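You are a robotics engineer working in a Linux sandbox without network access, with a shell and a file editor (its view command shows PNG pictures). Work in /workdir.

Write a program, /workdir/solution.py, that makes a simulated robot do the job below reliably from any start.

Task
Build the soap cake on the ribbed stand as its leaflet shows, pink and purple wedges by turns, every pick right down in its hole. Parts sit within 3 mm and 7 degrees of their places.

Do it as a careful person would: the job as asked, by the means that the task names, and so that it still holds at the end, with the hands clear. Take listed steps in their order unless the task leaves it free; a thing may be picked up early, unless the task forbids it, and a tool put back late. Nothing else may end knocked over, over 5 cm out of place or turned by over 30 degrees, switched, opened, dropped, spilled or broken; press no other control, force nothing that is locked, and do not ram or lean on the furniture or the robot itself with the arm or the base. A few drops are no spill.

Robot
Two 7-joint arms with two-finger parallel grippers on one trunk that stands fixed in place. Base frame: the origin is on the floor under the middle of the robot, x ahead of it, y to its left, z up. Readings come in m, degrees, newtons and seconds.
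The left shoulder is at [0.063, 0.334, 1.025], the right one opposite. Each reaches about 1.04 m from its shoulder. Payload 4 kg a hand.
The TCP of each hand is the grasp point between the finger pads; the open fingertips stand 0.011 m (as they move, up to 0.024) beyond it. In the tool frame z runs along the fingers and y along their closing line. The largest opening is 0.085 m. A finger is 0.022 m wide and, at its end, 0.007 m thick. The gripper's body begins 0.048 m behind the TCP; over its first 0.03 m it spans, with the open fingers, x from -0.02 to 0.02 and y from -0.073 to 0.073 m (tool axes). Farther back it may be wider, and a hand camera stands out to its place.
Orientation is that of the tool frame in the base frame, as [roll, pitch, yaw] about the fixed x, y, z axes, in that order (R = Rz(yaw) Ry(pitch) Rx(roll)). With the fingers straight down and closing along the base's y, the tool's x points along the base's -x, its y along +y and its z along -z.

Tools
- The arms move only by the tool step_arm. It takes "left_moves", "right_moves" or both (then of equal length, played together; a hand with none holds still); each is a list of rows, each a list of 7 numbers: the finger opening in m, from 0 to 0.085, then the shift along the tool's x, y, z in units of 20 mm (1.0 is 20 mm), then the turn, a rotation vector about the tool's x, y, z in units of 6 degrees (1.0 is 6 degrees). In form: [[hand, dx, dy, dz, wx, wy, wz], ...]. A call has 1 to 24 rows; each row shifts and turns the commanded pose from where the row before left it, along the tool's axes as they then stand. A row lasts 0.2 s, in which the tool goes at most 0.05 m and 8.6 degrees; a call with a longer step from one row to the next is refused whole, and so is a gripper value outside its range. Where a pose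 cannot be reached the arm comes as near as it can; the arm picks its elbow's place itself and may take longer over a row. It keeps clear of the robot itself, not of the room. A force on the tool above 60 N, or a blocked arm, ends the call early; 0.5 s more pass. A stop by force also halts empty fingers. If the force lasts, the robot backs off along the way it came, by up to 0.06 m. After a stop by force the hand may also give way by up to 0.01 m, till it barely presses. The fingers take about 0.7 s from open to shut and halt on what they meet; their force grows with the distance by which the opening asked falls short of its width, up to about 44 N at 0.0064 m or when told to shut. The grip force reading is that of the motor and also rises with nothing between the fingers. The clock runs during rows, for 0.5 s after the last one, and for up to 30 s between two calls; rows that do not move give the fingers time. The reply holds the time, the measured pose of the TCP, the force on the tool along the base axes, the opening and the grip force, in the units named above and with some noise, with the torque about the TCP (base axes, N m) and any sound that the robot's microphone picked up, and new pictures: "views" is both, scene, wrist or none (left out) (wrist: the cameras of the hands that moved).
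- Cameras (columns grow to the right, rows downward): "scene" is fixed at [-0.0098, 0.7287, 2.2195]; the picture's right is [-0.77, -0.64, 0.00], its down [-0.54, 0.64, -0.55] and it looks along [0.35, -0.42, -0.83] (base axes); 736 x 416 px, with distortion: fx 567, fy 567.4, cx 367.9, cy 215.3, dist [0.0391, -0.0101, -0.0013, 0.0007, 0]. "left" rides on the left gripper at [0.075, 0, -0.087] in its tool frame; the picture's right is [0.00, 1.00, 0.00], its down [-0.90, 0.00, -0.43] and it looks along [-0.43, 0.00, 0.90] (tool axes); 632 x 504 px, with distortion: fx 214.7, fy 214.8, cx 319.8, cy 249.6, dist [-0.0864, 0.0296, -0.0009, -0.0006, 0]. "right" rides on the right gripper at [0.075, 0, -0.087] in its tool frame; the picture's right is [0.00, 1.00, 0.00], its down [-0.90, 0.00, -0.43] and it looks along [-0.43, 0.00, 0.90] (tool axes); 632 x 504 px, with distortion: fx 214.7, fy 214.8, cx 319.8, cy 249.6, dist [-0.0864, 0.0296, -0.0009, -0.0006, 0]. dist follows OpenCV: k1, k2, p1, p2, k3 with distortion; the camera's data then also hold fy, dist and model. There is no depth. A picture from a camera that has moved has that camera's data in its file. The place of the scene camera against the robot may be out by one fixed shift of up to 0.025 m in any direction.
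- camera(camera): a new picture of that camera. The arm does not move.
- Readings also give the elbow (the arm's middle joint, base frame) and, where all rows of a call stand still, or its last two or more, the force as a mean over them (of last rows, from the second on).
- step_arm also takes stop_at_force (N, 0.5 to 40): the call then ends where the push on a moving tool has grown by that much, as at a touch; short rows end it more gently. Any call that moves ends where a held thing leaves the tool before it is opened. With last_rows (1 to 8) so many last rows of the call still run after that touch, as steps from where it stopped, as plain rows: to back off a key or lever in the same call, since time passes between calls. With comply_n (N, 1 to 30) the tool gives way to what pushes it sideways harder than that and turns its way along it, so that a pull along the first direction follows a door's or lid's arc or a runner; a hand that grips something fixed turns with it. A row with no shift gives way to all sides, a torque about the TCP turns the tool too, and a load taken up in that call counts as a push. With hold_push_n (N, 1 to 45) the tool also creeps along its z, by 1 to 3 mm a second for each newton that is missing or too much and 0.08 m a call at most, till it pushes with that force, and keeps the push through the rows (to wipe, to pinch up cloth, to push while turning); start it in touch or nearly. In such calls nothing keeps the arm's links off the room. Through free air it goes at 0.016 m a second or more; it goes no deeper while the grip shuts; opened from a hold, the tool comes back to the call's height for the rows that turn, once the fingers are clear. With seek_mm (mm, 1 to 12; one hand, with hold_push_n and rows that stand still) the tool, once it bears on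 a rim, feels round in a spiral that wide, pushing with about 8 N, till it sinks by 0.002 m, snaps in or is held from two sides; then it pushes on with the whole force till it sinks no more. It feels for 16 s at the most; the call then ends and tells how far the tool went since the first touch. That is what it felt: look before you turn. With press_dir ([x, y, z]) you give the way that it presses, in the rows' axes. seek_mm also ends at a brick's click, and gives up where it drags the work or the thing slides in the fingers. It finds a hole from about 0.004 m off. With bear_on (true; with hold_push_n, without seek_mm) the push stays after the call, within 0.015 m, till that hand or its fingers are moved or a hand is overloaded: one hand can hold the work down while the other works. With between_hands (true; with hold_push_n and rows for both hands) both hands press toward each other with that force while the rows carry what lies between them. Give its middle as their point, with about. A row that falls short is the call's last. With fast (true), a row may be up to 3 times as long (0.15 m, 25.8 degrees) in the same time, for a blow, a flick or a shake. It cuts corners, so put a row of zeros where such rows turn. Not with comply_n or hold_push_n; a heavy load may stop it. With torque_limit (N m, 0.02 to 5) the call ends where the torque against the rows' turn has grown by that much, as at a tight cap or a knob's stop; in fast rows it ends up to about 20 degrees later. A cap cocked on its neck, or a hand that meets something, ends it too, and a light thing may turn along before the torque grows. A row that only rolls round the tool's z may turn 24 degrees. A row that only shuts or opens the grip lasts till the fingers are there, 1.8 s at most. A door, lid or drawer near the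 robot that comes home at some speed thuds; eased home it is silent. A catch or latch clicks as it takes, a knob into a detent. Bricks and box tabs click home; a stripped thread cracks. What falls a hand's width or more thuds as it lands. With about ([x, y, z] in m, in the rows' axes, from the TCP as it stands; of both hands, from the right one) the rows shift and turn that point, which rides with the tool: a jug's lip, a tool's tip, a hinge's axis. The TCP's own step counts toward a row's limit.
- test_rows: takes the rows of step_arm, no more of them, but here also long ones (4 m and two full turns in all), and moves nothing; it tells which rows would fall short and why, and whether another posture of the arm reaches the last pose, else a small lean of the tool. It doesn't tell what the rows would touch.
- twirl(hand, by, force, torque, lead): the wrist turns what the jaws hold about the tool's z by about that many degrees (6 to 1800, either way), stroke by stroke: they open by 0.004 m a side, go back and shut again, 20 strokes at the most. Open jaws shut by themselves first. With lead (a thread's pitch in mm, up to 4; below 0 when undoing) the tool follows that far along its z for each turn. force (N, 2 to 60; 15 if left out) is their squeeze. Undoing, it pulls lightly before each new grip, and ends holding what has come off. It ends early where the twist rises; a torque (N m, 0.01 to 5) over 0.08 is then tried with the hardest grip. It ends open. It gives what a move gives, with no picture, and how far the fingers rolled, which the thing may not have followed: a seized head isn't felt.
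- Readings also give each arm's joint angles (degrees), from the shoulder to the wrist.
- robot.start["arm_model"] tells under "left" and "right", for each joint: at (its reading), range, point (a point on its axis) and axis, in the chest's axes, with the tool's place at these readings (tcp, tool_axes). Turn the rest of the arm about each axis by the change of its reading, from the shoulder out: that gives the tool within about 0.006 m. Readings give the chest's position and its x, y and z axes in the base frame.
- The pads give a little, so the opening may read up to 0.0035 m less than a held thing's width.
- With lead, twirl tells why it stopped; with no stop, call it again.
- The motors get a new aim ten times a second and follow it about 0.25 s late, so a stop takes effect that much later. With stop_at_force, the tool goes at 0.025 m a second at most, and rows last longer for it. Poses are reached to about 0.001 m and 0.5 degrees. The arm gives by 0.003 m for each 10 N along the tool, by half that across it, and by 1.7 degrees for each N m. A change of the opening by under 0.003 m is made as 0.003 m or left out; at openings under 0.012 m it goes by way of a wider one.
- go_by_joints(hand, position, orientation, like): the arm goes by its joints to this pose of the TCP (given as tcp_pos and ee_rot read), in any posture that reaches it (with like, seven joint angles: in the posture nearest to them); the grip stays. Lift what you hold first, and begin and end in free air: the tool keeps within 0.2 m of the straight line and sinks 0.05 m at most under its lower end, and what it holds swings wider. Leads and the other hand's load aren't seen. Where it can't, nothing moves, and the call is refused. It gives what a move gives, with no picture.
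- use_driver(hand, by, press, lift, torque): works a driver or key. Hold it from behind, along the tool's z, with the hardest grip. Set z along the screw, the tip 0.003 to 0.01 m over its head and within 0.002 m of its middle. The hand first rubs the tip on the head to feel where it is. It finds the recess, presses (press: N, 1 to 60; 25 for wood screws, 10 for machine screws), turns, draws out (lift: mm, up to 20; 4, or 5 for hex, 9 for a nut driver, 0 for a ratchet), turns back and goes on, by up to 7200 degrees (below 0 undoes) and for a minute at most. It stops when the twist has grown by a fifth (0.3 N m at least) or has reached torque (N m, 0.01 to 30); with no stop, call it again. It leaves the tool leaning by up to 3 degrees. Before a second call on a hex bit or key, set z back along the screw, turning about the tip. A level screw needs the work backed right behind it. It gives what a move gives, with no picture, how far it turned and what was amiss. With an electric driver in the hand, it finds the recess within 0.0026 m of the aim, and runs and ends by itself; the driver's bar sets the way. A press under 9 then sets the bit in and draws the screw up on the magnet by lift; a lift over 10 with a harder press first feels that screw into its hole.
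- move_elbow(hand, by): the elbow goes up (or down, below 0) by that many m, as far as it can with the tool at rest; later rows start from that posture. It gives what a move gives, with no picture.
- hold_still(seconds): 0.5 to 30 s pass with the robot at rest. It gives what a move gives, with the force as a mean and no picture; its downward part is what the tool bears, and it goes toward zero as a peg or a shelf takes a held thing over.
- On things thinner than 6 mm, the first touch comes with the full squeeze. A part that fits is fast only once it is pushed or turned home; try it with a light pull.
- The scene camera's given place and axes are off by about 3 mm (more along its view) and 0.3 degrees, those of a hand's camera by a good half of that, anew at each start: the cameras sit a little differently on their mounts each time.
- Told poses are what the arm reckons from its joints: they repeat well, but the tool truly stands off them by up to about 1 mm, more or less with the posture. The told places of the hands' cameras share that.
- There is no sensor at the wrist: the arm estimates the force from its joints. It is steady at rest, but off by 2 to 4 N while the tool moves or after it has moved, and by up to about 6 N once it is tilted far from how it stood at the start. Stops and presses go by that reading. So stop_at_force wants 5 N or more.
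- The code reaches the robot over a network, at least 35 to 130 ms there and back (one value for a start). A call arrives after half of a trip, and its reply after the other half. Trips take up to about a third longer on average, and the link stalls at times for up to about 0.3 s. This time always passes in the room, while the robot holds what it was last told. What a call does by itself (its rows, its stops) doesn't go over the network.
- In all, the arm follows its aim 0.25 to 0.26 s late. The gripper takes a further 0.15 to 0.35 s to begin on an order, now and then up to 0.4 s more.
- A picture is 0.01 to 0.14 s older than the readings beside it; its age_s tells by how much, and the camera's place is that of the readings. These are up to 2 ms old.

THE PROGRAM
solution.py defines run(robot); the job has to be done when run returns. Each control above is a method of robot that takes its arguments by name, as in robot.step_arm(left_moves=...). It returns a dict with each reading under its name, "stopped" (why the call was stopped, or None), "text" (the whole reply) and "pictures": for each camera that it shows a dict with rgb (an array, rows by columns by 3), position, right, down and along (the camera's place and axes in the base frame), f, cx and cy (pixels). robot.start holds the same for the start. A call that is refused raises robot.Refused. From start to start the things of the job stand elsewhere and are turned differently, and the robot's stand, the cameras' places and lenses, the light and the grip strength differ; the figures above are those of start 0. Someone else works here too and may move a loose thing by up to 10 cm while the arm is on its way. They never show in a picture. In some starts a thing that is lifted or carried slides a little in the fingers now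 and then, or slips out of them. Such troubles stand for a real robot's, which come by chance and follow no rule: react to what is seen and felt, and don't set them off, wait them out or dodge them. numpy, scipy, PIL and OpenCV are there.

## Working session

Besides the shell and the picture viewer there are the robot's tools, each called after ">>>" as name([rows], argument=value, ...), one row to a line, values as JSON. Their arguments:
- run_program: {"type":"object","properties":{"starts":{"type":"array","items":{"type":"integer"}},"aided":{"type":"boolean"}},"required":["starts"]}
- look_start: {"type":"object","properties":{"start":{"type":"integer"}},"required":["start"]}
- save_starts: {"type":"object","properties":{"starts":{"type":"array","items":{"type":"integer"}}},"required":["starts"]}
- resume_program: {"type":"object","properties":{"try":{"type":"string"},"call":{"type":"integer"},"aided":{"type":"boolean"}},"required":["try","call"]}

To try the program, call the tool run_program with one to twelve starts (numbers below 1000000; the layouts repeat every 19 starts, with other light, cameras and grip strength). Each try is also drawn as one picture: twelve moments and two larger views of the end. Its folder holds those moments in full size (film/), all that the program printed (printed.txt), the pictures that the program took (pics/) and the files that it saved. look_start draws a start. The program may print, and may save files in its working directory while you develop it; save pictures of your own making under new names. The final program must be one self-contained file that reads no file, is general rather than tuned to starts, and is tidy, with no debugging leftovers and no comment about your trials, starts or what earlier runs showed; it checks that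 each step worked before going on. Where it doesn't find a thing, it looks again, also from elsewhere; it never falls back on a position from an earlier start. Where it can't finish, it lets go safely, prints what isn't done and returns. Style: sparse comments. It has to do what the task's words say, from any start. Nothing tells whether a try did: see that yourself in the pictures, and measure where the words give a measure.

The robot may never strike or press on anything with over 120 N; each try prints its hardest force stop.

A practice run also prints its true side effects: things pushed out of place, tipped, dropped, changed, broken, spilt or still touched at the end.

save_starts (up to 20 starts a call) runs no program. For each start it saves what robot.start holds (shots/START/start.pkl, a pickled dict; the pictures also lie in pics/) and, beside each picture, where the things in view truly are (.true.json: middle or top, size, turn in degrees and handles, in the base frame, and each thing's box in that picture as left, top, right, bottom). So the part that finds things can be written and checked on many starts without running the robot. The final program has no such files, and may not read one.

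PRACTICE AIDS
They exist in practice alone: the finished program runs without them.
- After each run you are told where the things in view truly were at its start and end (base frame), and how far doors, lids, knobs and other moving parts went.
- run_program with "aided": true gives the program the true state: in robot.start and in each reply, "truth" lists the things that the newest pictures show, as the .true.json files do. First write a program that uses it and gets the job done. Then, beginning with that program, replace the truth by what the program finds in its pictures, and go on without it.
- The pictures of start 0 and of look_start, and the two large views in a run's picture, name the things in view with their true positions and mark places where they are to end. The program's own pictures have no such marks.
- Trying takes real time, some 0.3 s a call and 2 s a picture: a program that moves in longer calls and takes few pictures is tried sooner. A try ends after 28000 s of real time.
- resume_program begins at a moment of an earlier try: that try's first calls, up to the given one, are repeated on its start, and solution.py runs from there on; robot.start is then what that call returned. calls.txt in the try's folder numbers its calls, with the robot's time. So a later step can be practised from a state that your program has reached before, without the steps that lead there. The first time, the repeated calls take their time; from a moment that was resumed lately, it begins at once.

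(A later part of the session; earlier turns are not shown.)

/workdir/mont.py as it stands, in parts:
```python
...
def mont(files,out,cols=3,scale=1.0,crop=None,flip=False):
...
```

>>> run_program(starts=[1,2,3,4,5,6,7,8,9,10], aided=true)

```text
start 1: the program ran to its end; ended at 36 s after 14 calls; force stops 0; side effects: none; picture: runs/007_start1/film.png
truly, at the start (base frame, m): pink soap wedge middle [0.552, 0.042, 0.762], turned 0.0 degrees; cream soap peony middle [0.858, 0.256, 0.755], turned -110.0 degrees; pink soap wedge middle [0.541, 0.123, 0.762], turned -179.0 degrees; cream soap peony middle [0.879, 0.101, 0.755], turned 22.0 degrees; pink soap wedge middle [0.547, 0.197, 0.762], turned 3.0 degrees; cream soap peony middle [0.622, 0.3, 0.755], turned 81.0 degrees; pink soap wedge middle [0.55, 0.287, 0.762], turned -176.0 degrees; cream soap peony middle [0.634, 0.049, 0.757], turned -42.0 degrees; purple soap wedge middle [0.553, -0.112, 0.762], turned 179.0 degrees; red soap peony middle [0.755, -0.357, 0.755], turned -63.0 degrees; purple soap wedge middle [0.533, -0.187, 0.762], turned -180.0 degrees; red soap peony middle [0.8, -0.29, 0.755], turned -118.0 degrees; purple soap wedge middle [0.54, -0.262, 0.762], turned -3.0 degrees; red soap peony middle [0.627, -0.361, 0.752], turned 8.0 degrees; purple soap wedge middle [0.53, -0.362, 0.762], turned -177.0 degrees; red soap peony middle [0.705, -0.255, 0.761], turned 120.0 degrees
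truly, at the end (base frame, m): pink soap wedge middle [0.552, 0.042, 0.762], turned 0.0 degrees; cream soap peony middle [0.858, 0.256, 0.755], turned -110.0 degrees; pink soap wedge middle [0.541, 0.123, 0.762], turned -179.0 degrees; cream soap peony middle [0.879, 0.101, 0.755], turned 22.0 degrees; pink soap wedge middle [0.547, 0.197, 0.762], turned 3.0 degrees; cream soap peony middle [0.622, 0.3, 0.755], turned 81.0 degrees; pink soap wedge middle [0.55, 0.287, 0.762], turned -176.0 degrees; cream soap peony middle [0.634, 0.049, 0.757], turned -42.0 degrees; purple soap wedge middle [0.553, -0.112, 0.762], turned 179.0 degrees; red soap peony middle [0.755, -0.357, 0.755], turned -63.0 degrees; purple soap wedge middle [0.533, -0.187, 0.762], turned -180.0 degrees; red soap peony middle [0.8, -0.29, 0.755], turned -118.0 degrees; purple soap wedge middle [0.54, -0.262, 0.762], turned -3.0 degrees; red soap peony middle [0.627, -0.361, 0.752], turned 8.0 degrees; purple soap wedge middle [0.53, -0.362, 0.762], turned -177.0 degrees; red soap peony middle [0.705, -0.255, 0.761], turned 120.0 degrees

start 2: the program ran to its end; ended at 36 s after 14 calls; force stops 0; side effects: none; picture: runs/007_start2/film.png
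truly, at the start (base frame, m): pink soap wedge middle [0.572, -0.004, 0.762], turned 5.0 degrees; cream soap peony middle [0.876, -0.021, 0.755], turned -130.0 degrees; pink soap wedge middle [0.601, 0.072, 0.762], turned 178.0 degrees; cream soap peony middle [0.671, 0.119, 0.761], turned -21.0 degrees; pink soap wedge middle [0.597, 0.147, 0.762], turned 3.0 degrees; cream soap peony middle [0.673, 0.269, 0.755], turned 56.0 degrees; pink soap wedge middle [0.593, 0.223, 0.762], turned 178.0 degrees; cream soap peony middle [0.873, 0.206, 0.755], turned 7.0 degrees; purple soap wedge middle [0.586, -0.157, 0.762], turned 0.0 degrees; red soap peony middle [0.688, -0.25, 0.761], turned -90.0 degrees; purple soap wedge middle [0.601, -0.242, 0.762], turned 178.0 degrees; red soap peony middle [0.552, -0.31, 0.755], turned 126.0 degrees; purple soap wedge middle [0.581, -0.381, 0.762], turned 2.0 degrees; red soap peony middle [0.836, -0.213, 0.755], turned -132.0 degrees; purple soap wedge middle [0.57, -0.502, 0.762], turned 3.0 degrees; red soap peony middle [0.791, -0.344, 0.753], turned 85.0 degrees
truly, at the end (base frame, m): pink soap wedge middle [0.572, -0.004, 0.762], turned 5.0 degrees; cream soap peony middle [0.876, -0.021, 0.755], turned -130.0 degrees; pink soap wedge middle [0.601, 0.072, 0.762], turned 178.0 degrees; cream soap peony middle [0.671, 0.119, 0.761], turned -21.0 degrees; pink soap wedge middle [0.597, 0.147, 0.762], turned 3.0 degrees; cream soap peony middle [0.673, 0.269, 0.755], turned 56.0 degrees; pink soap wedge middle [0.593, 0.223, 0.762], turned 178.0 degrees; cream soap peony middle [0.873, 0.206, 0.755], turned 7.0 degrees; purple soap wedge middle [0.586, -0.157, 0.762], turned 0.0 degrees; red soap peony middle [0.688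, -0.25, 0.761], turned -90.0 degrees; purple soap wedge middle [0.601, -0.242, 0.762], turned 178.0 degrees; red soap peony middle [0.552, -0.31, 0.755], turned 126.0 degrees; purple soap wedge middle [0.581, -0.381, 0.762], turned 2.0 degrees; red soap peony middle [0.836, -0.213, 0.755], turned -132.0 degrees; purple soap wedge middle [0.57, -0.502, 0.762], turned 3.0 degrees; red soap peony middle [0.791, -0.344, 0.753], turned 85.0 degrees

start 3: the program ran to its end; ended at 36 s after 14 calls; force stops 0; side effects: none; picture: runs/007_start3/film.png
truly, at the start (base frame, m): pink soap wedge middle [0.529, 0.095, 0.762], turned 3.0 degrees; cream soap peony middle [0.716, 0.353, 0.753], turned 152.0 degrees; pink soap wedge middle [0.551, 0.172, 0.762], turned 178.0 degrees; cream soap peony middle [0.634, 0.247, 0.761], turned -20.0 degrees; pink soap wedge middle [0.547, 0.247, 0.762], turned 3.0 degrees; cream soap peony middle [0.498, 0.41, 0.755], turned 171.0 degrees; pink soap wedge middle [0.556, 0.323, 0.762], turned -179.0 degrees; cream soap peony middle [0.873, 0.245, 0.755], turned 100.0 degrees; purple soap wedge middle [0.547, -0.067, 0.762], turned -2.0 degrees; red soap peony middle [0.518, -0.421, 0.755], turned -23.0 degrees; purple soap wedge middle [0.551, -0.142, 0.762], turned 178.0 degrees; red soap peony middle [0.708, -0.296, 0.753], turned -121.0 degrees; purple soap wedge middle [0.53, -0.223, 0.762], turned 2.0 degrees; red soap peony middle [0.79, -0.119, 0.755], turned -106.0 degrees; purple soap wedge middle [0.551, -0.311, 0.762], turned 87.0 degrees; red soap peony middle [0.7, -0.19, 0.761], turned 122.0 degrees
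truly, at the end (base frame, m): pink soap wedge middle [0.529, 0.095, 0.762], turned 3.0 degrees; cream soap peony middle [0.716, 0.353, 0.753], turned 152.0 degrees; pink soap wedge middle [0.551, 0.172, 0.762], turned 178.0 degrees; cream soap peony middle [0.634, 0.247, 0.761], turned -20.0 degrees; pink soap wedge middle [0.547, 0.247, 0.762], turned 3.0 degrees; cream soap peony middle [0.498, 0.41, 0.755], turned 171.0 degrees; pink soap wedge middle [0.556, 0.323, 0.762], turned -179.0 degrees; cream soap peony middle [0.873, 0.245, 0.755], turned 100.0 degrees; purple soap wedge middle [0.547, -0.067, 0.762], turned -2.0 degrees; red soap peony middle [0.518, -0.421, 0.755], turned -23.0 degrees; purple soap wedge middle [0.551, -0.142, 0.762], turned 178.0 degrees; red soap peony middle [0.708, -0.296, 0.753], turned -121.0 degrees; purple soap wedge middle [0.53, -0.223, 0.762], turned 2.0 degrees; red soap peony middle [0.79, -0.119, 0.755], turned -106.0 degrees; purple soap wedge middle [0.551, -0.311, 0.762], turned 87.0 degrees; red soap peony middle [0.7, -0.19, 0.761], turned 122.0 degrees

start 4: the program ran to its end; ended at 36 s after 14 calls; force stops 0; side effects: none; picture: runs/007_start4/film.png
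truly, at the start (base frame, m): pink soap wedge middle [0.597, -0.003, 0.762], turned -2.0 degrees; cream soap peony middle [0.689, 0.069, 0.761], turned -90.0 degrees; pink soap wedge middle [0.614, 0.086, 0.762], turned 173.0 degrees; cream soap peony middle [0.83, 0.215, 0.755], turned -121.0 degrees; pink soap wedge middle [0.589, 0.162, 0.762], turned -179.0 degrees; cream soap peony middle [0.661, 0.252, 0.755], turned 15.0 degrees; pink soap wedge middle [0.564, 0.254, 0.762], turned -1.0 degrees; cream soap peony middle [0.761, 0.029, 0.752], turned 6.0 degrees; purple soap wedge middle [0.583, -0.159, 0.762], turned -62.0 degrees; red soap peony middle [0.689, -0.239, 0.761], turned -90.0 degrees; purple soap wedge middle [0.592, -0.241, 0.762], turned -178.0 degrees; red soap peony middle [0.816, -0.248, 0.755], turned 50.0 degrees; purple soap wedge middle [0.599, -0.317, 0.762], turned 4.0 degrees; red soap peony middle [0.643, -0.43, 0.755], turned 69.0 degrees; purple soap wedge middle [0.555, -0.408, 0.762], turned 26.0 degrees; red soap peony middle [0.755, -0.305, 0.761], turned 120.0 degrees
truly, at the end (base frame, m): pink soap wedge middle [0.597, -0.003, 0.762], turned -2.0 degrees; cream soap peony middle [0.689, 0.069, 0.761], turned -90.0 degrees; pink soap wedge middle [0.614, 0.086, 0.762], turned 173.0 degrees; cream soap peony middle [0.83, 0.215, 0.755], turned -121.0 degrees; pink soap wedge middle [0.589, 0.162, 0.762], turned -179.0 degrees; cream soap peony middle [0.661, 0.252, 0.755], turned 15.0 degrees; pink soap wedge middle [0.564, 0.254, 0.762], turned -1.0 degrees; cream soap peony middle [0.761, 0.029, 0.752], turned 6.0 degrees; purple soap wedge middle [0.583, -0.159, 0.762], turned -62.0 degrees; red soap peony middle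 [0.689, -0.239, 0.761], turned -90.0 degrees; purple soap wedge middle [0.592, -0.241, 0.762], turned -178.0 degrees; red soap peony middle [0.816, -0.248, 0.755], turned 50.0 degrees; purple soap wedge middle [0.599, -0.317, 0.762], turned 4.0 degrees; red soap peony middle [0.643, -0.43, 0.755], turned 69.0 degrees; purple soap wedge middle [0.555, -0.408, 0.762], turned 26.0 degrees; red soap peony middle [0.755, -0.305, 0.761], turned 120.0 degrees

start 5: the program ran to its end; ended at 36 s after 14 calls; force stops 0; side effects: none; picture: runs/007_start5/film.png
truly, at the start (base frame, m): pink soap wedge middle [0.544, 0.096, 0.762], turned 5.0 degrees; cream soap peony middle [0.639, 0.169, 0.761], turned -90.0 degrees; pink soap wedge middle [0.551, 0.172, 0.762], turned 178.0 degrees; cream soap peony middle [0.639, 0.235, 0.761], turned -20.0 degrees; pink soap wedge middle [0.547, 0.247, 0.762], turned 3.0 degrees; cream soap peony middle [0.627, 0.351, 0.755], turned 117.0 degrees; pink soap wedge middle [0.541, 0.329, 0.762], turned -177.0 degrees; cream soap peony middle [0.775, 0.338, 0.755], turned -105.0 degrees; purple soap wedge middle [0.548, -0.059, 0.762], turned 179.0 degrees; red soap peony middle [0.778, -0.134, 0.755], turned -157.0 degrees; purple soap wedge middle [0.536, -0.141, 0.762], turned 110.0 degrees; red soap peony middle [0.8, -0.303, 0.755], turned -176.0 degrees; purple soap wedge middle [0.547, -0.217, 0.762], turned 3.0 degrees; red soap peony middle [0.772, -0.23, 0.755], turned -72.0 degrees; purple soap wedge middle [0.534, -0.299, 0.762], turned -171.0 degrees; red soap peony middle [0.531, -0.411, 0.755], turned 74.0 degrees
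truly, at the end (base frame, m): pink soap wedge middle [0.544, 0.096, 0.762], turned 5.0 degrees; cream soap peony middle [0.639, 0.169, 0.761], turned -90.0 degrees; pink soap wedge middle [0.551, 0.172, 0.762], turned 178.0 degrees; cream soap peony middle [0.639, 0.235, 0.761], turned -20.0 degrees; pink soap wedge middle [0.541, 0.329, 0.762], turned -177.0 degrees; cream soap peony middle [0.775, 0.338, 0.755], turned -105.0 degrees; purple soap wedge middle [0.548, -0.059, 0.762], turned 179.0 degrees; red soap peony middle [0.778, -0.134, 0.755], turned -157.0 degrees; purple soap wedge middle [0.536, -0.141, 0.762], turned 110.0 degrees; red soap peony middle [0.8, -0.303, 0.755], turned -176.0 degrees; purple soap wedge middle [0.547, -0.217, 0.762], turned 3.0 degrees; red soap peony middle [0.772, -0.23, 0.755], turned -72.0 degrees; purple soap wedge middle [0.534, -0.299, 0.762], turned -171.0 degrees; red soap peony middle [0.531, -0.411, 0.755], turned 74.0 degrees; tall round soap middle [0.527, 0.022, 0.777], turned -92.0 degrees; fluted green soap middle [0.769, 0.163, 0.755], turned 77.0 degrees

start 6: the program ran to its end; ended at 36 s after 14 calls; force stops 0; side effects: none; picture: runs/007_start6/film.png
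truly, at the start (base frame, m): pink soap wedge middle [0.556, 0.098, 0.762], turned -1.0 degrees; cream soap peony middle [0.792, 0.273, 0.755], turned -130.0 degrees; pink soap wedge middle [0.53, 0.181, 0.762], turned -175.0 degrees; cream soap peony middle [0.839, 0.207, 0.755], turned 115.0 degrees; pink soap wedge middle [0.558, 0.272, 0.762], turned -125.0 degrees; cream soap peony middle [0.612, 0.349, 0.755], turned 42.0 degrees; pink soap wedge middle [0.509, 0.35, 0.763], turned 85.0 degrees; cream soap peony middle [0.801, 0.39, 0.755], turned -64.0 degrees; purple soap wedge middle [0.547, -0.067, 0.762], turned -2.0 degrees; red soap peony middle [0.84, -0.204, 0.755], turned -47.0 degrees; purple soap wedge middle [0.551, -0.142, 0.762], turned 178.0 degrees; red soap peony middle [0.633, -0.185, 0.761], turned -24.0 degrees; purple soap wedge middle [0.547, -0.217, 0.762], turned 3.0 degrees; red soap peony middle [0.513, -0.401, 0.755], turned 8.0 degrees; purple soap wedge middle [0.551, -0.292, 0.762], turned -179.0 degrees; red soap peony middle [0.801, -0.129, 0.755], turned 33.0 degrees
truly, at the end (base frame, m): pink soap wedge middle [0.556, 0.098, 0.762], turned -1.0 degrees; cream soap peony middle [0.792, 0.273, 0.755], turned -130.0 degrees; pink soap wedge middle [0.53, 0.181, 0.762], turned -175.0 degrees; cream soap peony middle [0.839, 0.207, 0.755], turned 115.0 degrees; pink soap wedge middle [0.558, 0.272, 0.762], turned -125.0 degrees; cream soap peony middle [0.612, 0.349, 0.755], turned 42.0 degrees; pink soap wedge middle [0.509, 0.35, 0.763], turned 85.0 degrees; cream soap peony middle [0.801, 0.39, 0.755], turned -64.0 degrees; purple soap wedge middle [0.547, -0.067, 0.762], turned -2.0 degrees; red soap peony middle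 [0.84, -0.204, 0.755], turned -47.0 degrees; purple soap wedge middle [0.551, -0.142, 0.762], turned 178.0 degrees; red soap peony middle [0.633, -0.185, 0.761], turned -24.0 degrees; purple soap wedge middle [0.547, -0.217, 0.762], turned 3.0 degrees; red soap peony middle [0.513, -0.401, 0.755], turned 8.0 degrees; purple soap wedge middle [0.551, -0.292, 0.762], turned -179.0 degrees; red soap peony middle [0.801, -0.129, 0.755], turned 33.0 degrees

start 7: the program ran to its end; ended at 36 s after 14 calls; force stops 0; side effects: none; picture: runs/007_start7/film.png
truly, at the start (base frame, m): pink soap wedge middle [0.525, 0.084, 0.762], turned -5.0 degrees; cream soap peony middle [0.647, 0.129, 0.753], turned 178.0 degrees; pink soap wedge middle [0.53, 0.167, 0.762], turned 175.0 degrees; cream soap peony middle [0.826, 0.089, 0.755], turned -129.0 degrees; pink soap wedge middle [0.547, 0.247, 0.762], turned 3.0 degrees; cream soap peony middle [0.743, 0.327, 0.752], turned 117.0 degrees; pink soap wedge middle [0.555, 0.341, 0.762], turned -178.0 degrees; cream soap peony middle [0.63, 0.348, 0.755], turned -63.0 degrees; purple soap wedge middle [0.535, -0.066, 0.762], turned 0.0 degrees; red soap peony middle [0.731, -0.293, 0.752], turned 113.0 degrees; purple soap wedge middle [0.551, -0.142, 0.762], turned 178.0 degrees; red soap peony middle [0.531, -0.38, 0.755], turned -23.0 degrees; purple soap wedge middle [0.547, -0.217, 0.762], turned 3.0 degrees; red soap peony middle [0.631, -0.29, 0.753], turned -52.0 degrees; purple soap wedge middle [0.551, -0.292, 0.762], turned -179.0 degrees; red soap peony middle [0.754, -0.122, 0.755], turned -168.0 degrees
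truly, at the end (base frame, m): pink soap wedge middle [0.525, 0.084, 0.762], turned -5.0 degrees; cream soap peony middle [0.647, 0.129, 0.753], turned 178.0 degrees; pink soap wedge middle [0.53, 0.167, 0.762], turned 175.0 degrees; cream soap peony middle [0.826, 0.089, 0.755], turned -129.0 degrees; pink soap wedge middle [0.547, 0.247, 0.762], turned 3.0 degrees; cream soap peony middle [0.743, 0.327, 0.752], turned 117.0 degrees; pink soap wedge middle [0.555, 0.341, 0.762], turned -178.0 degrees; cream soap peony middle [0.63, 0.348, 0.755], turned -63.0 degrees; purple soap wedge middle [0.535, -0.066, 0.762], turned 0.0 degrees; red soap peony middle [0.731, -0.293, 0.752], turned 113.0 degrees; purple soap wedge middle [0.551, -0.142, 0.762], turned 178.0 degrees; red soap peony middle [0.531, -0.38, 0.755], turned -23.0 degrees; purple soap wedge middle [0.547, -0.217, 0.762], turned 3.0 degrees; red soap peony middle [0.631, -0.29, 0.753], turned -52.0 degrees; purple soap wedge middle [0.551, -0.292, 0.762], turned -179.0 degrees; red soap peony middle [0.754, -0.122, 0.755], turned -168.0 degrees

start 8: the program ran to its end; ended at 37 s after 14 calls; force stops 0; side effects: none; picture: runs/007_start8/film.png
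truly, at the start (base frame, m): pink soap wedge middle [0.557, 0.046, 0.762], turned -1.0 degrees; cream soap peony middle [0.681, 0.313, 0.755], turned -31.0 degrees; pink soap wedge middle [0.551, 0.122, 0.762], turned 178.0 degrees; cream soap peony middle [0.836, 0.18, 0.755], turned -93.0 degrees; pink soap wedge middle [0.55, 0.198, 0.762], turned -1.0 degrees; cream soap peony middle [0.805, 0.256, 0.755], turned -97.0 degrees; pink soap wedge middle [0.572, 0.279, 0.762], turned 179.0 degrees; cream soap peony middle [0.717, 0.18, 0.761], turned 117.0 degrees; purple soap wedge middle [0.551, -0.113, 0.762], turned -13.0 degrees; red soap peony middle [0.629, -0.194, 0.761], turned -93.0 degrees; purple soap wedge middle [0.551, -0.192, 0.762], turned 178.0 degrees; red soap peony middle [0.863, -0.148, 0.755], turned 128.0 degrees; purple soap wedge middle [0.543, -0.273, 0.762], turned 3.0 degrees; red soap peony middle [0.502, -0.337, 0.755], turned -98.0 degrees; purple soap wedge middle [0.514, -0.409, 0.763], turned 46.0 degrees; red soap peony middle [0.692, -0.263, 0.761], turned 117.0 degrees
truly, at the end (base frame, m): pink soap wedge middle [0.557, 0.046, 0.762], turned -1.0 degrees; cream soap peony middle [0.681, 0.313, 0.755], turned -31.0 degrees; pink soap wedge middle [0.551, 0.122, 0.762], turned 178.0 degrees; cream soap peony middle [0.836, 0.18, 0.755], turned -93.0 degrees; pink soap wedge middle [0.55, 0.198, 0.762], turned -1.0 degrees; cream soap peony middle [0.805, 0.256, 0.755], turned -97.0 degrees; pink soap wedge middle [0.572, 0.279, 0.762], turned 179.0 degrees; cream soap peony middle [0.717, 0.18, 0.761], turned 117.0 degrees; purple soap wedge middle [0.551, -0.113, 0.762], turned -13.0 degrees; red soap peony middle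 [0.629, -0.194, 0.761], turned -93.0 degrees; purple soap wedge middle [0.551, -0.192, 0.762], turned 178.0 degrees; red soap peony middle [0.863, -0.148, 0.755], turned 128.0 degrees; purple soap wedge middle [0.543, -0.273, 0.762], turned 3.0 degrees; red soap peony middle [0.502, -0.337, 0.755], turned -98.0 degrees; purple soap wedge middle [0.514, -0.409, 0.763], turned 46.0 degrees; red soap peony middle [0.692, -0.263, 0.761], turned 117.0 degrees

start 9: the program ran to its end; ended at 37 s after 14 calls; force stops 0; side effects: none; picture: runs/007_start9/film.png
truly, at the start (base frame, m): pink soap wedge middle [0.547, 0.047, 0.762], turned -2.0 degrees; cream soap peony middle [0.641, 0.113, 0.761], turned -87.0 degrees; pink soap wedge middle [0.551, 0.122, 0.762], turned 178.0 degrees; cream soap peony middle [0.649, 0.298, 0.755], turned -64.0 degrees; pink soap wedge middle [0.547, 0.197, 0.762], turned 3.0 degrees; cream soap peony middle [0.836, 0.214, 0.755], turned 94.0 degrees; pink soap wedge middle [0.533, 0.285, 0.762], turned -173.0 degrees; cream soap peony middle [0.799, 0.142, 0.755], turned 164.0 degrees; purple soap wedge middle [0.546, -0.114, 0.762], turned 10.0 degrees; red soap peony middle [0.643, -0.194, 0.761], turned -92.0 degrees; purple soap wedge middle [0.551, -0.192, 0.762], turned 178.0 degrees; red soap peony middle [0.812, -0.155, 0.755], turned 2.0 degrees; purple soap wedge middle [0.549, -0.276, 0.762], turned 14.0 degrees; red soap peony middle [0.646, -0.366, 0.753], turned -129.0 degrees; purple soap wedge middle [0.53, -0.365, 0.762], turned -167.0 degrees; red soap peony middle [0.825, -0.324, 0.755], turned 146.0 degrees
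truly, at the end (base frame, m): pink soap wedge middle [0.547, 0.047, 0.762], turned -2.0 degrees; cream soap peony middle [0.641, 0.113, 0.761], turned -87.0 degrees; pink soap wedge middle [0.551, 0.122, 0.762], turned 178.0 degrees; cream soap peony middle [0.649, 0.298, 0.755], turned -64.0 degrees; pink soap wedge middle [0.547, 0.197, 0.762], turned 3.0 degrees; cream soap peony middle [0.836, 0.214, 0.755], turned 94.0 degrees; pink soap wedge middle [0.533, 0.285, 0.762], turned -173.0 degrees; cream soap peony middle [0.799, 0.142, 0.755], turned 164.0 degrees; purple soap wedge middle [0.546, -0.114, 0.762], turned 10.0 degrees; red soap peony middle [0.643, -0.194, 0.761], turned -92.0 degrees; purple soap wedge middle [0.551, -0.192, 0.762], turned 178.0 degrees; red soap peony middle [0.812, -0.155, 0.755], turned 2.0 degrees; purple soap wedge middle [0.549, -0.276, 0.762], turned 14.0 degrees; red soap peony middle [0.646, -0.366, 0.753], turned -129.0 degrees; purple soap wedge middle [0.53, -0.365, 0.762], turned -167.0 degrees; red soap peony middle [0.825, -0.324, 0.755], turned 146.0 degrees

start 10: the program ran to its end; ended at 38 s after 14 calls; force stops 0; side effects: none; picture: runs/007_start10/film.png
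truly, at the start (base frame, m): pink soap wedge middle [0.524, 0.147, 0.762], turned -180.0 degrees; cream soap peony middle [0.812, 0.311, 0.755], turned -96.0 degrees; pink soap wedge middle [0.551, 0.222, 0.762], turned 178.0 degrees; cream soap peony middle [0.639, 0.285, 0.761], turned -20.0 degrees; pink soap wedge middle [0.534, 0.299, 0.762], turned 5.0 degrees; cream soap peony middle [0.715, 0.407, 0.755], turned 136.0 degrees; pink soap wedge middle [0.504, 0.445, 0.763], turned -51.0 degrees; cream soap peony middle [0.757, 0.312, 0.755], turned -69.0 degrees; purple soap wedge middle [0.53, -0.002, 0.762], turned -8.0 degrees; red soap peony middle [0.636, -0.079, 0.761], turned -89.0 degrees; purple soap wedge middle [0.546, -0.098, 0.762], turned -180.0 degrees; red soap peony middle [0.816, -0.042, 0.755], turned -3.0 degrees; purple soap wedge middle [0.541, -0.175, 0.762], turned -100.0 degrees; red soap peony middle [0.671, -0.284, 0.755], turned -109.0 degrees; purple soap wedge middle [0.517, -0.274, 0.762], turned 154.0 degrees; red soap peony middle [0.796, -0.098, 0.755], turned 42.0 degrees
truly, at the end (base frame, m): pink soap wedge middle [0.524, 0.147, 0.762], turned -180.0 degrees; cream soap peony middle [0.812, 0.311, 0.755], turned -96.0 degrees; pink soap wedge middle [0.551, 0.222, 0.762], turned 178.0 degrees; cream soap peony middle [0.639, 0.285, 0.761], turned -20.0 degrees; pink soap wedge middle [0.534, 0.299, 0.762], turned 5.0 degrees; cream soap peony middle [0.715, 0.407, 0.755], turned 136.0 degrees; pink soap wedge middle [0.504, 0.445, 0.763], turned -51.0 degrees; cream soap peony middle [0.757, 0.312, 0.755], turned -69.0 degrees; purple soap wedge middle [0.53, -0.002, 0.762], turned -8.0 degrees; red soap peony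 middle [0.636, -0.079, 0.761], turned -89.0 degrees; purple soap wedge middle [0.546, -0.098, 0.762], turned -180.0 degrees; red soap peony middle [0.816, -0.042, 0.755], turned -3.0 degrees; purple soap wedge middle [0.541, -0.175, 0.762], turned -100.0 degrees; red soap peony middle [0.671, -0.284, 0.755], turned -109.0 degrees; purple soap wedge middle [0.517, -0.274, 0.762], turned 154.0 degrees; red soap peony middle [0.796, -0.098, 0.755], turned 42.0 degrees
```

```bash
cd /workdir && ls && cat base.py && cat ex1.py && cat vis.py && cat mont.py
```

```text
base.py
ex1.py
mont.py
pics
runs
shots
solution.py
start0
v
vis.py
import numpy as np, cv2, pickle, time
from scipy.spatial.transform import Rotation as Rot
np.set_printoptions(precision=4,suppress=True,linewidth=170)
OUT = np.diag([1., -1., -1.])
CAM = np.array([0.075,0,-0.087])
def unit(v): v=np.asarray(v,float); return v/np.linalg.norm(v)
def turn(v): return Rot.from_rotvec(np.radians(v)).as_matrix()
def rz(a): return turn([0,0,a])
def wrap(a): return (a+180)%360-180
def attitude(lean, yaw):
    return turn([lean[1],-lean[0],0])@rz(yaw)@OUT
def split(R):
    z=R[:,2]; h=np.hypot(z[0],z[1])
    lean=z[:2]/max(h,1e-9)*np.degrees(np.arctan2(h,-z[2]))
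    x=turn([lean[1],-lean[0],0]).T@R[:,0]
    return lean,np.degrees(np.arctan2(x[1],x[0]))
def pose(head,tilt,yaw=None):
    h=np.radians(head); return attitude(tilt*np.array([np.cos(h),np.sin(h)]), head if yaw is None else yaw)
class Arm:
    def __init__(s, robot, name):
        s.robot, s.name = robot, name; s.side=1 if name=='left' else -1
        s.sh=np.array([0.06,0.33*s.side,1.025])
        s.take(robot.start); s.grip = 0.085
    def take(s, r):
        s.r = r
        s.p = np.array(r[s.name+'_tcp_pos']); s.R = Rot.from_euler('xyz', r[s.name+'_ee_rot'], degrees=True).as_matrix()
        s.w = r[s.name+'_gripper_width']; s.F = np.array(r[s.name+'_force']); s.q=np.array(r[s.name+'_joint angles'])
    def joints(s,p,R):
        w=np.array(p)-0.3095*R[:,2]-s.sh; d=np.linalg.norm(w); a,b=0.4208,0.3143
        az=np.degrees(np.arctan2(w[1],w[0]))
        j4=np.degrees(np.arccos(np.clip((d*d-a*a-b*b)/(2*a*b),-1,1)))
        j2=np.degrees(np.arccos(w[2]/d)-np.arccos(np.clip((d*d+a*a-b*b)/(2*a*d),-1,1)))
        M=(rz(az)@turn([0,j2+j4,0])).T@R@rz(180)
        j5,j6,j7=Rot.from_matrix(M).as_euler('ZYZ',degrees=True)
        return d,np.array([-s.side*az,j2,0,j4,s.side*j5,j6,s.side*j7])
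    def heading(s,p,R):
        w=np.array(p)-0.3095*R[:,2]-s.sh; az=np.degrees(np.arctan2(w[1],w[0]))
        l,y=split(R); return l,az+wrap(y-az)
    def rows(s, p, R, step=0.04, ang=8):
        l0,y0=s.heading(s.p,s.R);l1,y1=s.heading(p,R)
        n = max(1, int(np.ceil(max(np.linalg.norm(p-s.p)/step, (np.linalg.norm(l1-l0)+abs(y1-y0))/ang))))
        out = []; Rk = s.R
        for k in range(1,n+1):
            Rn=attitude(l0+(l1-l0)*k/n,y0+(y1-y0)*k/n)
            out.append([s.grip]+list(Rk.T@(p-s.p)/n/0.02)+list(np.degrees(Rot.from_matrix(Rk.T@Rn).as_rotvec())/6))
            Rk = Rn
        return [[float(x) for x in r] for r in out]
    def play(s, rows, **kw):
        for i in range(0, len(rows), 24):
            r = s.robot.step_arm(**{s.name+'_moves': rows[i:i+24]}, **kw); s.take(r)
            if r['stopped']: print('stopped', r['stopped']); break
        return r
    def err(s,p,R): return f"err {((s.p-p)*1000).round(1)} {np.degrees(Rot.from_matrix(R.T@s.R).as_rotvec()).round(1)} t {s.r['time_s']}"
    def go(s, p, R=None, step=0.04, rest=0, **kw):
        p = np.array(p, float); R = s.R if R is None else R
        r = s.play(s.rows(p, R, step)+[[s.grip,0,0,0,0,0,0]]*rest, **kw)
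        d,q=s.joints(p,R)
        pass
        return r
    def home(s,p,R):
        d,q=s.joints(p,R)
        r=s.robot.go_by_joints(hand=s.name,position=[float(x) for x in p],orientation=Rot.from_matrix(R).as_euler('xyz',degrees=True).tolist(),like=q.tolist()); s.take(r)
        pass
    def jaw(s, w):
        s.grip = w; return s.play([[w,0,0,0,0,0,0]])
LOG=[]
def snap(robot, arms, name, tag=''):
    h = robot.hold_still(seconds=0.5)
    r = robot.camera(camera=name); pic = r['pictures'][name]
    for a in arms: a.take(h)
    LOG.append(dict(tag=tag, name=name, pic=pic, read={k:v for k,v in h.items() if k not in('pictures','text')}, truth=r.get('truth')))
    return r
def dump(): pickle.dump(LOG, open('log.pkl','wb'))
def run(robot):
    L, R = Arm(robot,'left'), Arm(robot,'right')
    log=[]
    def keep(r,name):
        log.append(dict(name=name,pic=r['pictures'][name],read={k:v for k,v in r.items() if k not in('pictures','text','truth')},truth=r.get('truth')))
    keep(robot.start,'left');keep(robot.start,'right')
    L.home([0.5,0.48,0.98],pose(0,15)); R.home([0.5,-0.48,0.98],pose(0,15))
    for a in (L,R):
        for x,y,z,t in ((0.53,0.48,0.93,15),(0.53,0.28,0.93,15),(0.53,0.09,0.93,15),(0.72,0.09,0.9,22),(0.72,0.28,0.9,22),(0.72,0.48,0.9,22)):
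            r=a.go([x,y*a.side,z],pose(0,t),rest=2,views='wrist'); keep(r,a.name)
    pickle.dump(log,open('log.pkl','wb'))
import json,cv2,numpy as np
from mont import mont
class Cam:
    def __init__(s,d):
        s.rgb=d['rgb']; s.p=np.array(d['position'],float)
        U,_,V=np.linalg.svd(np.array([d['right'],d['down'],d['along']],float).T); s.R=U@V
        s.f=np.array([d['f'],d.get('fy',d['f'])]); s.c=np.array([d['cx'],d['cy']]); s.k=np.array(d['dist'],float)
    def proj(s,P):
        q=(np.asarray(P,float)-s.p)@s.R
        z=np.maximum(q[...,2],1e-4); x=q[...,0]/z;y=q[...,1]/z
        r2=x*x+y*y;k1,k2,p1,p2,k3=s.k
        g=1+r2*(k1+r2*(k2+r2*k3))
        return np.stack([x*g+2*p1*x*y+p2*(r2+2*x*x),y*g+p1*(r2+2*y*y)+2*p2*x*y],-1)*s.f+s.c
    def ray(s,uv):
        uv=np.asarray(uv,float)
        K=np.array([[s.f[0],0,s.c[0]],[0,s.f[1],s.c[1]],[0,0,1]])
        n=cv2.undistortPointsIter(uv.reshape(-1,1,2),K,s.k,None,None,(3,30,1e-7)).reshape(uv.shape)
        d=np.concatenate([n,np.ones(uv.shape[:-1]+(1,))],-1)@s.R.T
        return d/np.linalg.norm(d,axis=-1,keepdims=True)
    def hit(s,uv,z):
        d=s.ray(uv); return s.p+d*((z-s.p[2])/d[...,2:3])
    def plane(s,c,e1,e2,half,res):
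        a=np.arange(-half[0],half[0],res);b=np.arange(-half[1],half[1],res)
        P=np.array(c)+a[None,:,None]*np.array(e1)+b[:,None,None]*np.array(e2)
        uv=s.proj(P).astype(np.float32)
        return cv2.remap(s.rgb,uv[...,0],uv[...,1],cv2.INTER_CUBIC)
    def top(s,c,half,res):
        return s.plane(c,[0,-1,0],[-1,0,0],(half,half),res)
def load(path):
    d=json.load(open(path[:-4]+'.json')); d['rgb']=cv2.imread(path)[:,:,::-1].copy(); return Cam(d)
def tri(cams,uvs):
    A=np.zeros((3,3));b=np.zeros(3)
    for c,u in zip(cams,uvs):
        d=c.ray(u);M=np.eye(3)-np.outer(d,d);A+=M;b+=M@c.p
    P=np.linalg.solve(A,b);return P,[np.round(c.proj(P)-u,2) for c,u in zip(cams,uvs)]
def grid(im,res,step=0.01):
    im=np.ascontiguousarray(im[:,:,::-1]).copy();h,w=im.shape[:2]
    for k in range(-30,31):
        x=int(round(w/2+k*step/res));y=int(round(h/2+k*step/res))
        col=(0,0,255) if k==0 else (0,255,0)
        for j in range(-30,31):
            yy=int(round(h/2+j*step/res))
            cv2.drawMarker(im,(x,yy),(0,0,255) if k==0 or j==0 else (0,200,0),cv2.MARKER_CROSS,5)
    return im
import sys,cv2,numpy as np,glob
def mont(files,out,cols=3,scale=1.0,crop=None,flip=False):
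    a=[]
    for f in files:
        im=cv2.imread(f) if isinstance(f,str) else f
        if crop: im=im[crop[1]:crop[3],crop[0]:crop[2]]
        if flip: im=im[::-1,::-1]
        im=cv2.resize(im,None,fx=scale,fy=scale,interpolation=cv2.INTER_CUBIC if scale>1 else cv2.INTER_AREA)
        if isinstance(f,str): cv2.putText(im,f.split('/')[-1][:-4],(5,15),0,0.5,(0,255,255),1)
        a.append(im)
    h=max(x.shape[0] for x in a);w=max(x.shape[1] for x in a)
    a=[cv2.copyMakeBorder(x,0,h-x.shape[0],0,w-x.shape[1],0) for x in a]
    while len(a)%cols:a.append(a[0]*0)
    cv2.imwrite(out,np.vstack([np.hstack(a[i:i+cols]) for i in range(0,len(a),cols)]))
```

```bash
cd /workdir && cat v/truth.txt | head -80; ls runs; ls runs/007_start1 runs/007_start1/pics
```

```text
start 0 16
    cream soap peony [0.637, 0.285, 0.761] -23.0 0 {}
    cream soap peony [0.703, 0.282, 0.761] 117.0 0 {}
    cream soap peony [0.79, 0.314, 0.755] -73.0 0 {}
    cream soap peony [0.828, 0.152, 0.755] -80.0 0 {}
    pink soap wedge [0.534, 0.138, 0.762] -44.0 0 {}
    pink soap wedge [0.547, 0.297, 0.762] 3.0 0 {}
    pink soap wedge [0.551, 0.222, 0.762] 178.0 0 {}
    pink soap wedge [0.555, 0.373, 0.762] 176.0 0 {}
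    purple soap wedge [0.509, -0.332, 0.762] 40.0 0 {}
    purple soap wedge [0.546, -0.17, 0.762] 1.0 0 {}
    purple soap wedge [0.547, -0.017, 0.762] -2.0 0 {}
    purple soap wedge [0.551, -0.092, 0.762] 178.0 0 {}
    red soap peony [0.52, -0.252, 0.755] 108.0 0 {}
    red soap peony [0.652, -0.272, 0.752] 26.0 40 {}
    red soap peony [0.73, -0.248, 0.753] -45.0 42 {}
    red soap peony [0.829, -0.179, 0.755] 88.0 0 {}
start 1 16
    cream soap peony [0.622, 0.3, 0.755] 81.0 0 {}
    cream soap peony [0.634, 0.049, 0.757] -42.0 160 {}
    cream soap peony [0.858, 0.256, 0.755] -110.0 0 {}
    cream soap peony [0.879, 0.101, 0.755] 22.0 0 {}
    pink soap wedge [0.541, 0.123, 0.762] -179.0 0 {}
    pink soap wedge [0.547, 0.197, 0.762] 3.0 0 {}
    pink soap wedge [0.55, 0.287, 0.762] -176.0 0 {}
    pink soap wedge [0.552, 0.042, 0.762] 0.0 0 {}
    purple soap wedge [0.53, -0.362, 0.762] -177.0 0 {}
    purple soap wedge [0.533, -0.187, 0.762] -180.0 0 {}
    purple soap wedge [0.54, -0.262, 0.762] -3.0 0 {}
    purple soap wedge [0.553, -0.112, 0.762] 179.0 0 {}
    red soap peony [0.627, -0.361, 0.752] 8.0 41 {}
    red soap peony [0.705, -0.255, 0.761] 120.0 0 {}
    red soap peony [0.755, -0.357, 0.755] -63.0 0 {}
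    red soap peony [0.8, -0.29, 0.755] -118.0 0 {}
start 2 16
    cream soap peony [0.671, 0.119, 0.761] -21.0 0 {}
    cream soap peony [0.673, 0.269, 0.755] 56.0 180 {}
    cream soap peony [0.873, 0.206, 0.755] 7.0 0 {}
    cream soap peony [0.876, -0.021, 0.755] -130.0 0 {}
    pink soap wedge [0.572, -0.004, 0.762] 5.0 0 {}
    pink soap wedge [0.593, 0.223, 0.762] 178.0 0 {}
    pink soap wedge [0.597, 0.147, 0.762] 3.0 0 {}
    pink soap wedge [0.601, 0.072, 0.762] 178.0 0 {}
    purple soap wedge [0.57, -0.502, 0.762] 3.0 0 {}
    purple soap wedge [0.581, -0.381, 0.762] 2.0 0 {}
    purple soap wedge [0.586, -0.157, 0.762] 0.0 0 {}
    purple soap wedge [0.601, -0.242, 0.762] 178.0 0 {}
    red soap peony [0.552, -0.31, 0.755] 126.0 0 {}
    red soap peony [0.688, -0.25, 0.761] -90.0 0 {}
    red soap peony [0.791, -0.344, 0.753] 85.0 41 {}
    red soap peony [0.836, -0.213, 0.755] -132.0 0 {}
start 3 16
    cream soap peony [0.498, 0.41, 0.755] 171.0 0 {}
    cream soap peony [0.634, 0.247, 0.761] -20.0 0 {}
    cream soap peony [0.716, 0.353, 0.753] 152.0 42 {}
    cream soap peony [0.873, 0.245, 0.755] 100.0 0 {}
    pink soap wedge [0.529, 0.095, 0.762] 3.0 0 {}
    pink soap wedge [0.547, 0.247, 0.762] 3.0 0 {}
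    pink soap wedge [0.551, 0.172, 0.762] 178.0 0 {}
    pink soap wedge [0.556, 0.323, 0.762] -179.0 0 {}
    purple soap wedge [0.53, -0.223, 0.762] 2.0 0 {}
    purple soap wedge [0.547, -0.067, 0.762] -2.0 0 {}
    purple soap wedge [0.551, -0.311, 0.762] 87.0 0 {}
    purple soap wedge [0.551, -0.142, 0.762] 178.0 0 {}
    red soap peony [0.518, -0.421, 0.755] -23.0 0 {}
    red soap peony [0.7, -0.19, 0.761] 122.0 0 {}
    red soap peony [0.708, -0.296, 0.753] -121.0 41 {}
    red soap peony [0.79, -0.119, 0.755] -106.0 0 {}
start 4 16
    cream soap peony [0.661, 0.252, 0.755] 15.0 0 {}
    cream soap peony [0.689, 0.069, 0.761] -90.0 0 {}
    cream soap peony [0.761, 0.029, 0.752] 6.0 40 {}
    cream soap peony [0.83, 0.215, 0.755] -121.0 0 {}
    pink soap wedge [0.564, 0.254, 0.762] -1.0 0 {}
    pink soap wedge [0.589, 0.162, 0.762] -179.0 0 {}
    pink soap wedge [0.597, -0.003, 0.762] -2.0 0 {}
    pink soap wedge [0.614, 0.086, 0.762] 173.0 0 {}
    purple soap wedge [0.555, -0.408, 0.762] 26.0 0 {}
    purple soap wedge [0.583, -0.159, 0.762] -62.0 0 {}
    purple soap wedge [0.592, -0.241, 0.762] -178.0 0 {}
002_start1
003_start0
004_start0
005_start0
006_start0
007_start1
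007_start10
007_start2
007_start3
007_start4
007_start5
007_start6
007_start7
007_start8
007_start9
runs/007_start1:
calls.txt
film
film.png
log.pkl
pics
printed.txt
solution.py

runs/007_start1/pics:
000_left.json
000_left.png
000_right.json
000_right.png
000_scene.json
000_scene.png
005_left.json
005_left.png
006_left.json
006_left.png
007_left.json
007_left.png
009_left.json
009_left.png
010_left.json
010_left.png
011_left.json
011_left.png
013_right.json
013_right.png
014_right.json
014_right.png
015_right.json
015_right.png
017_right.json
017_right.png
018_right.json
018_right.png
019_right.json
019_right.png
```

```bash
cd /workdir && python -c "
from mont import mont
import glob
f=sorted(glob.glob('runs/007_start1/pics/*_left.png'))[1:]
mont(f,'v/a.png',3,1.0,(0,0,632,400))
f=sorted(glob.glob('runs/007_start1/pics/*_right.png'))[1:]
mont(f,'v/b.png',3,1.0,(0,0,632,400))
"
```

```text
(no output)
```

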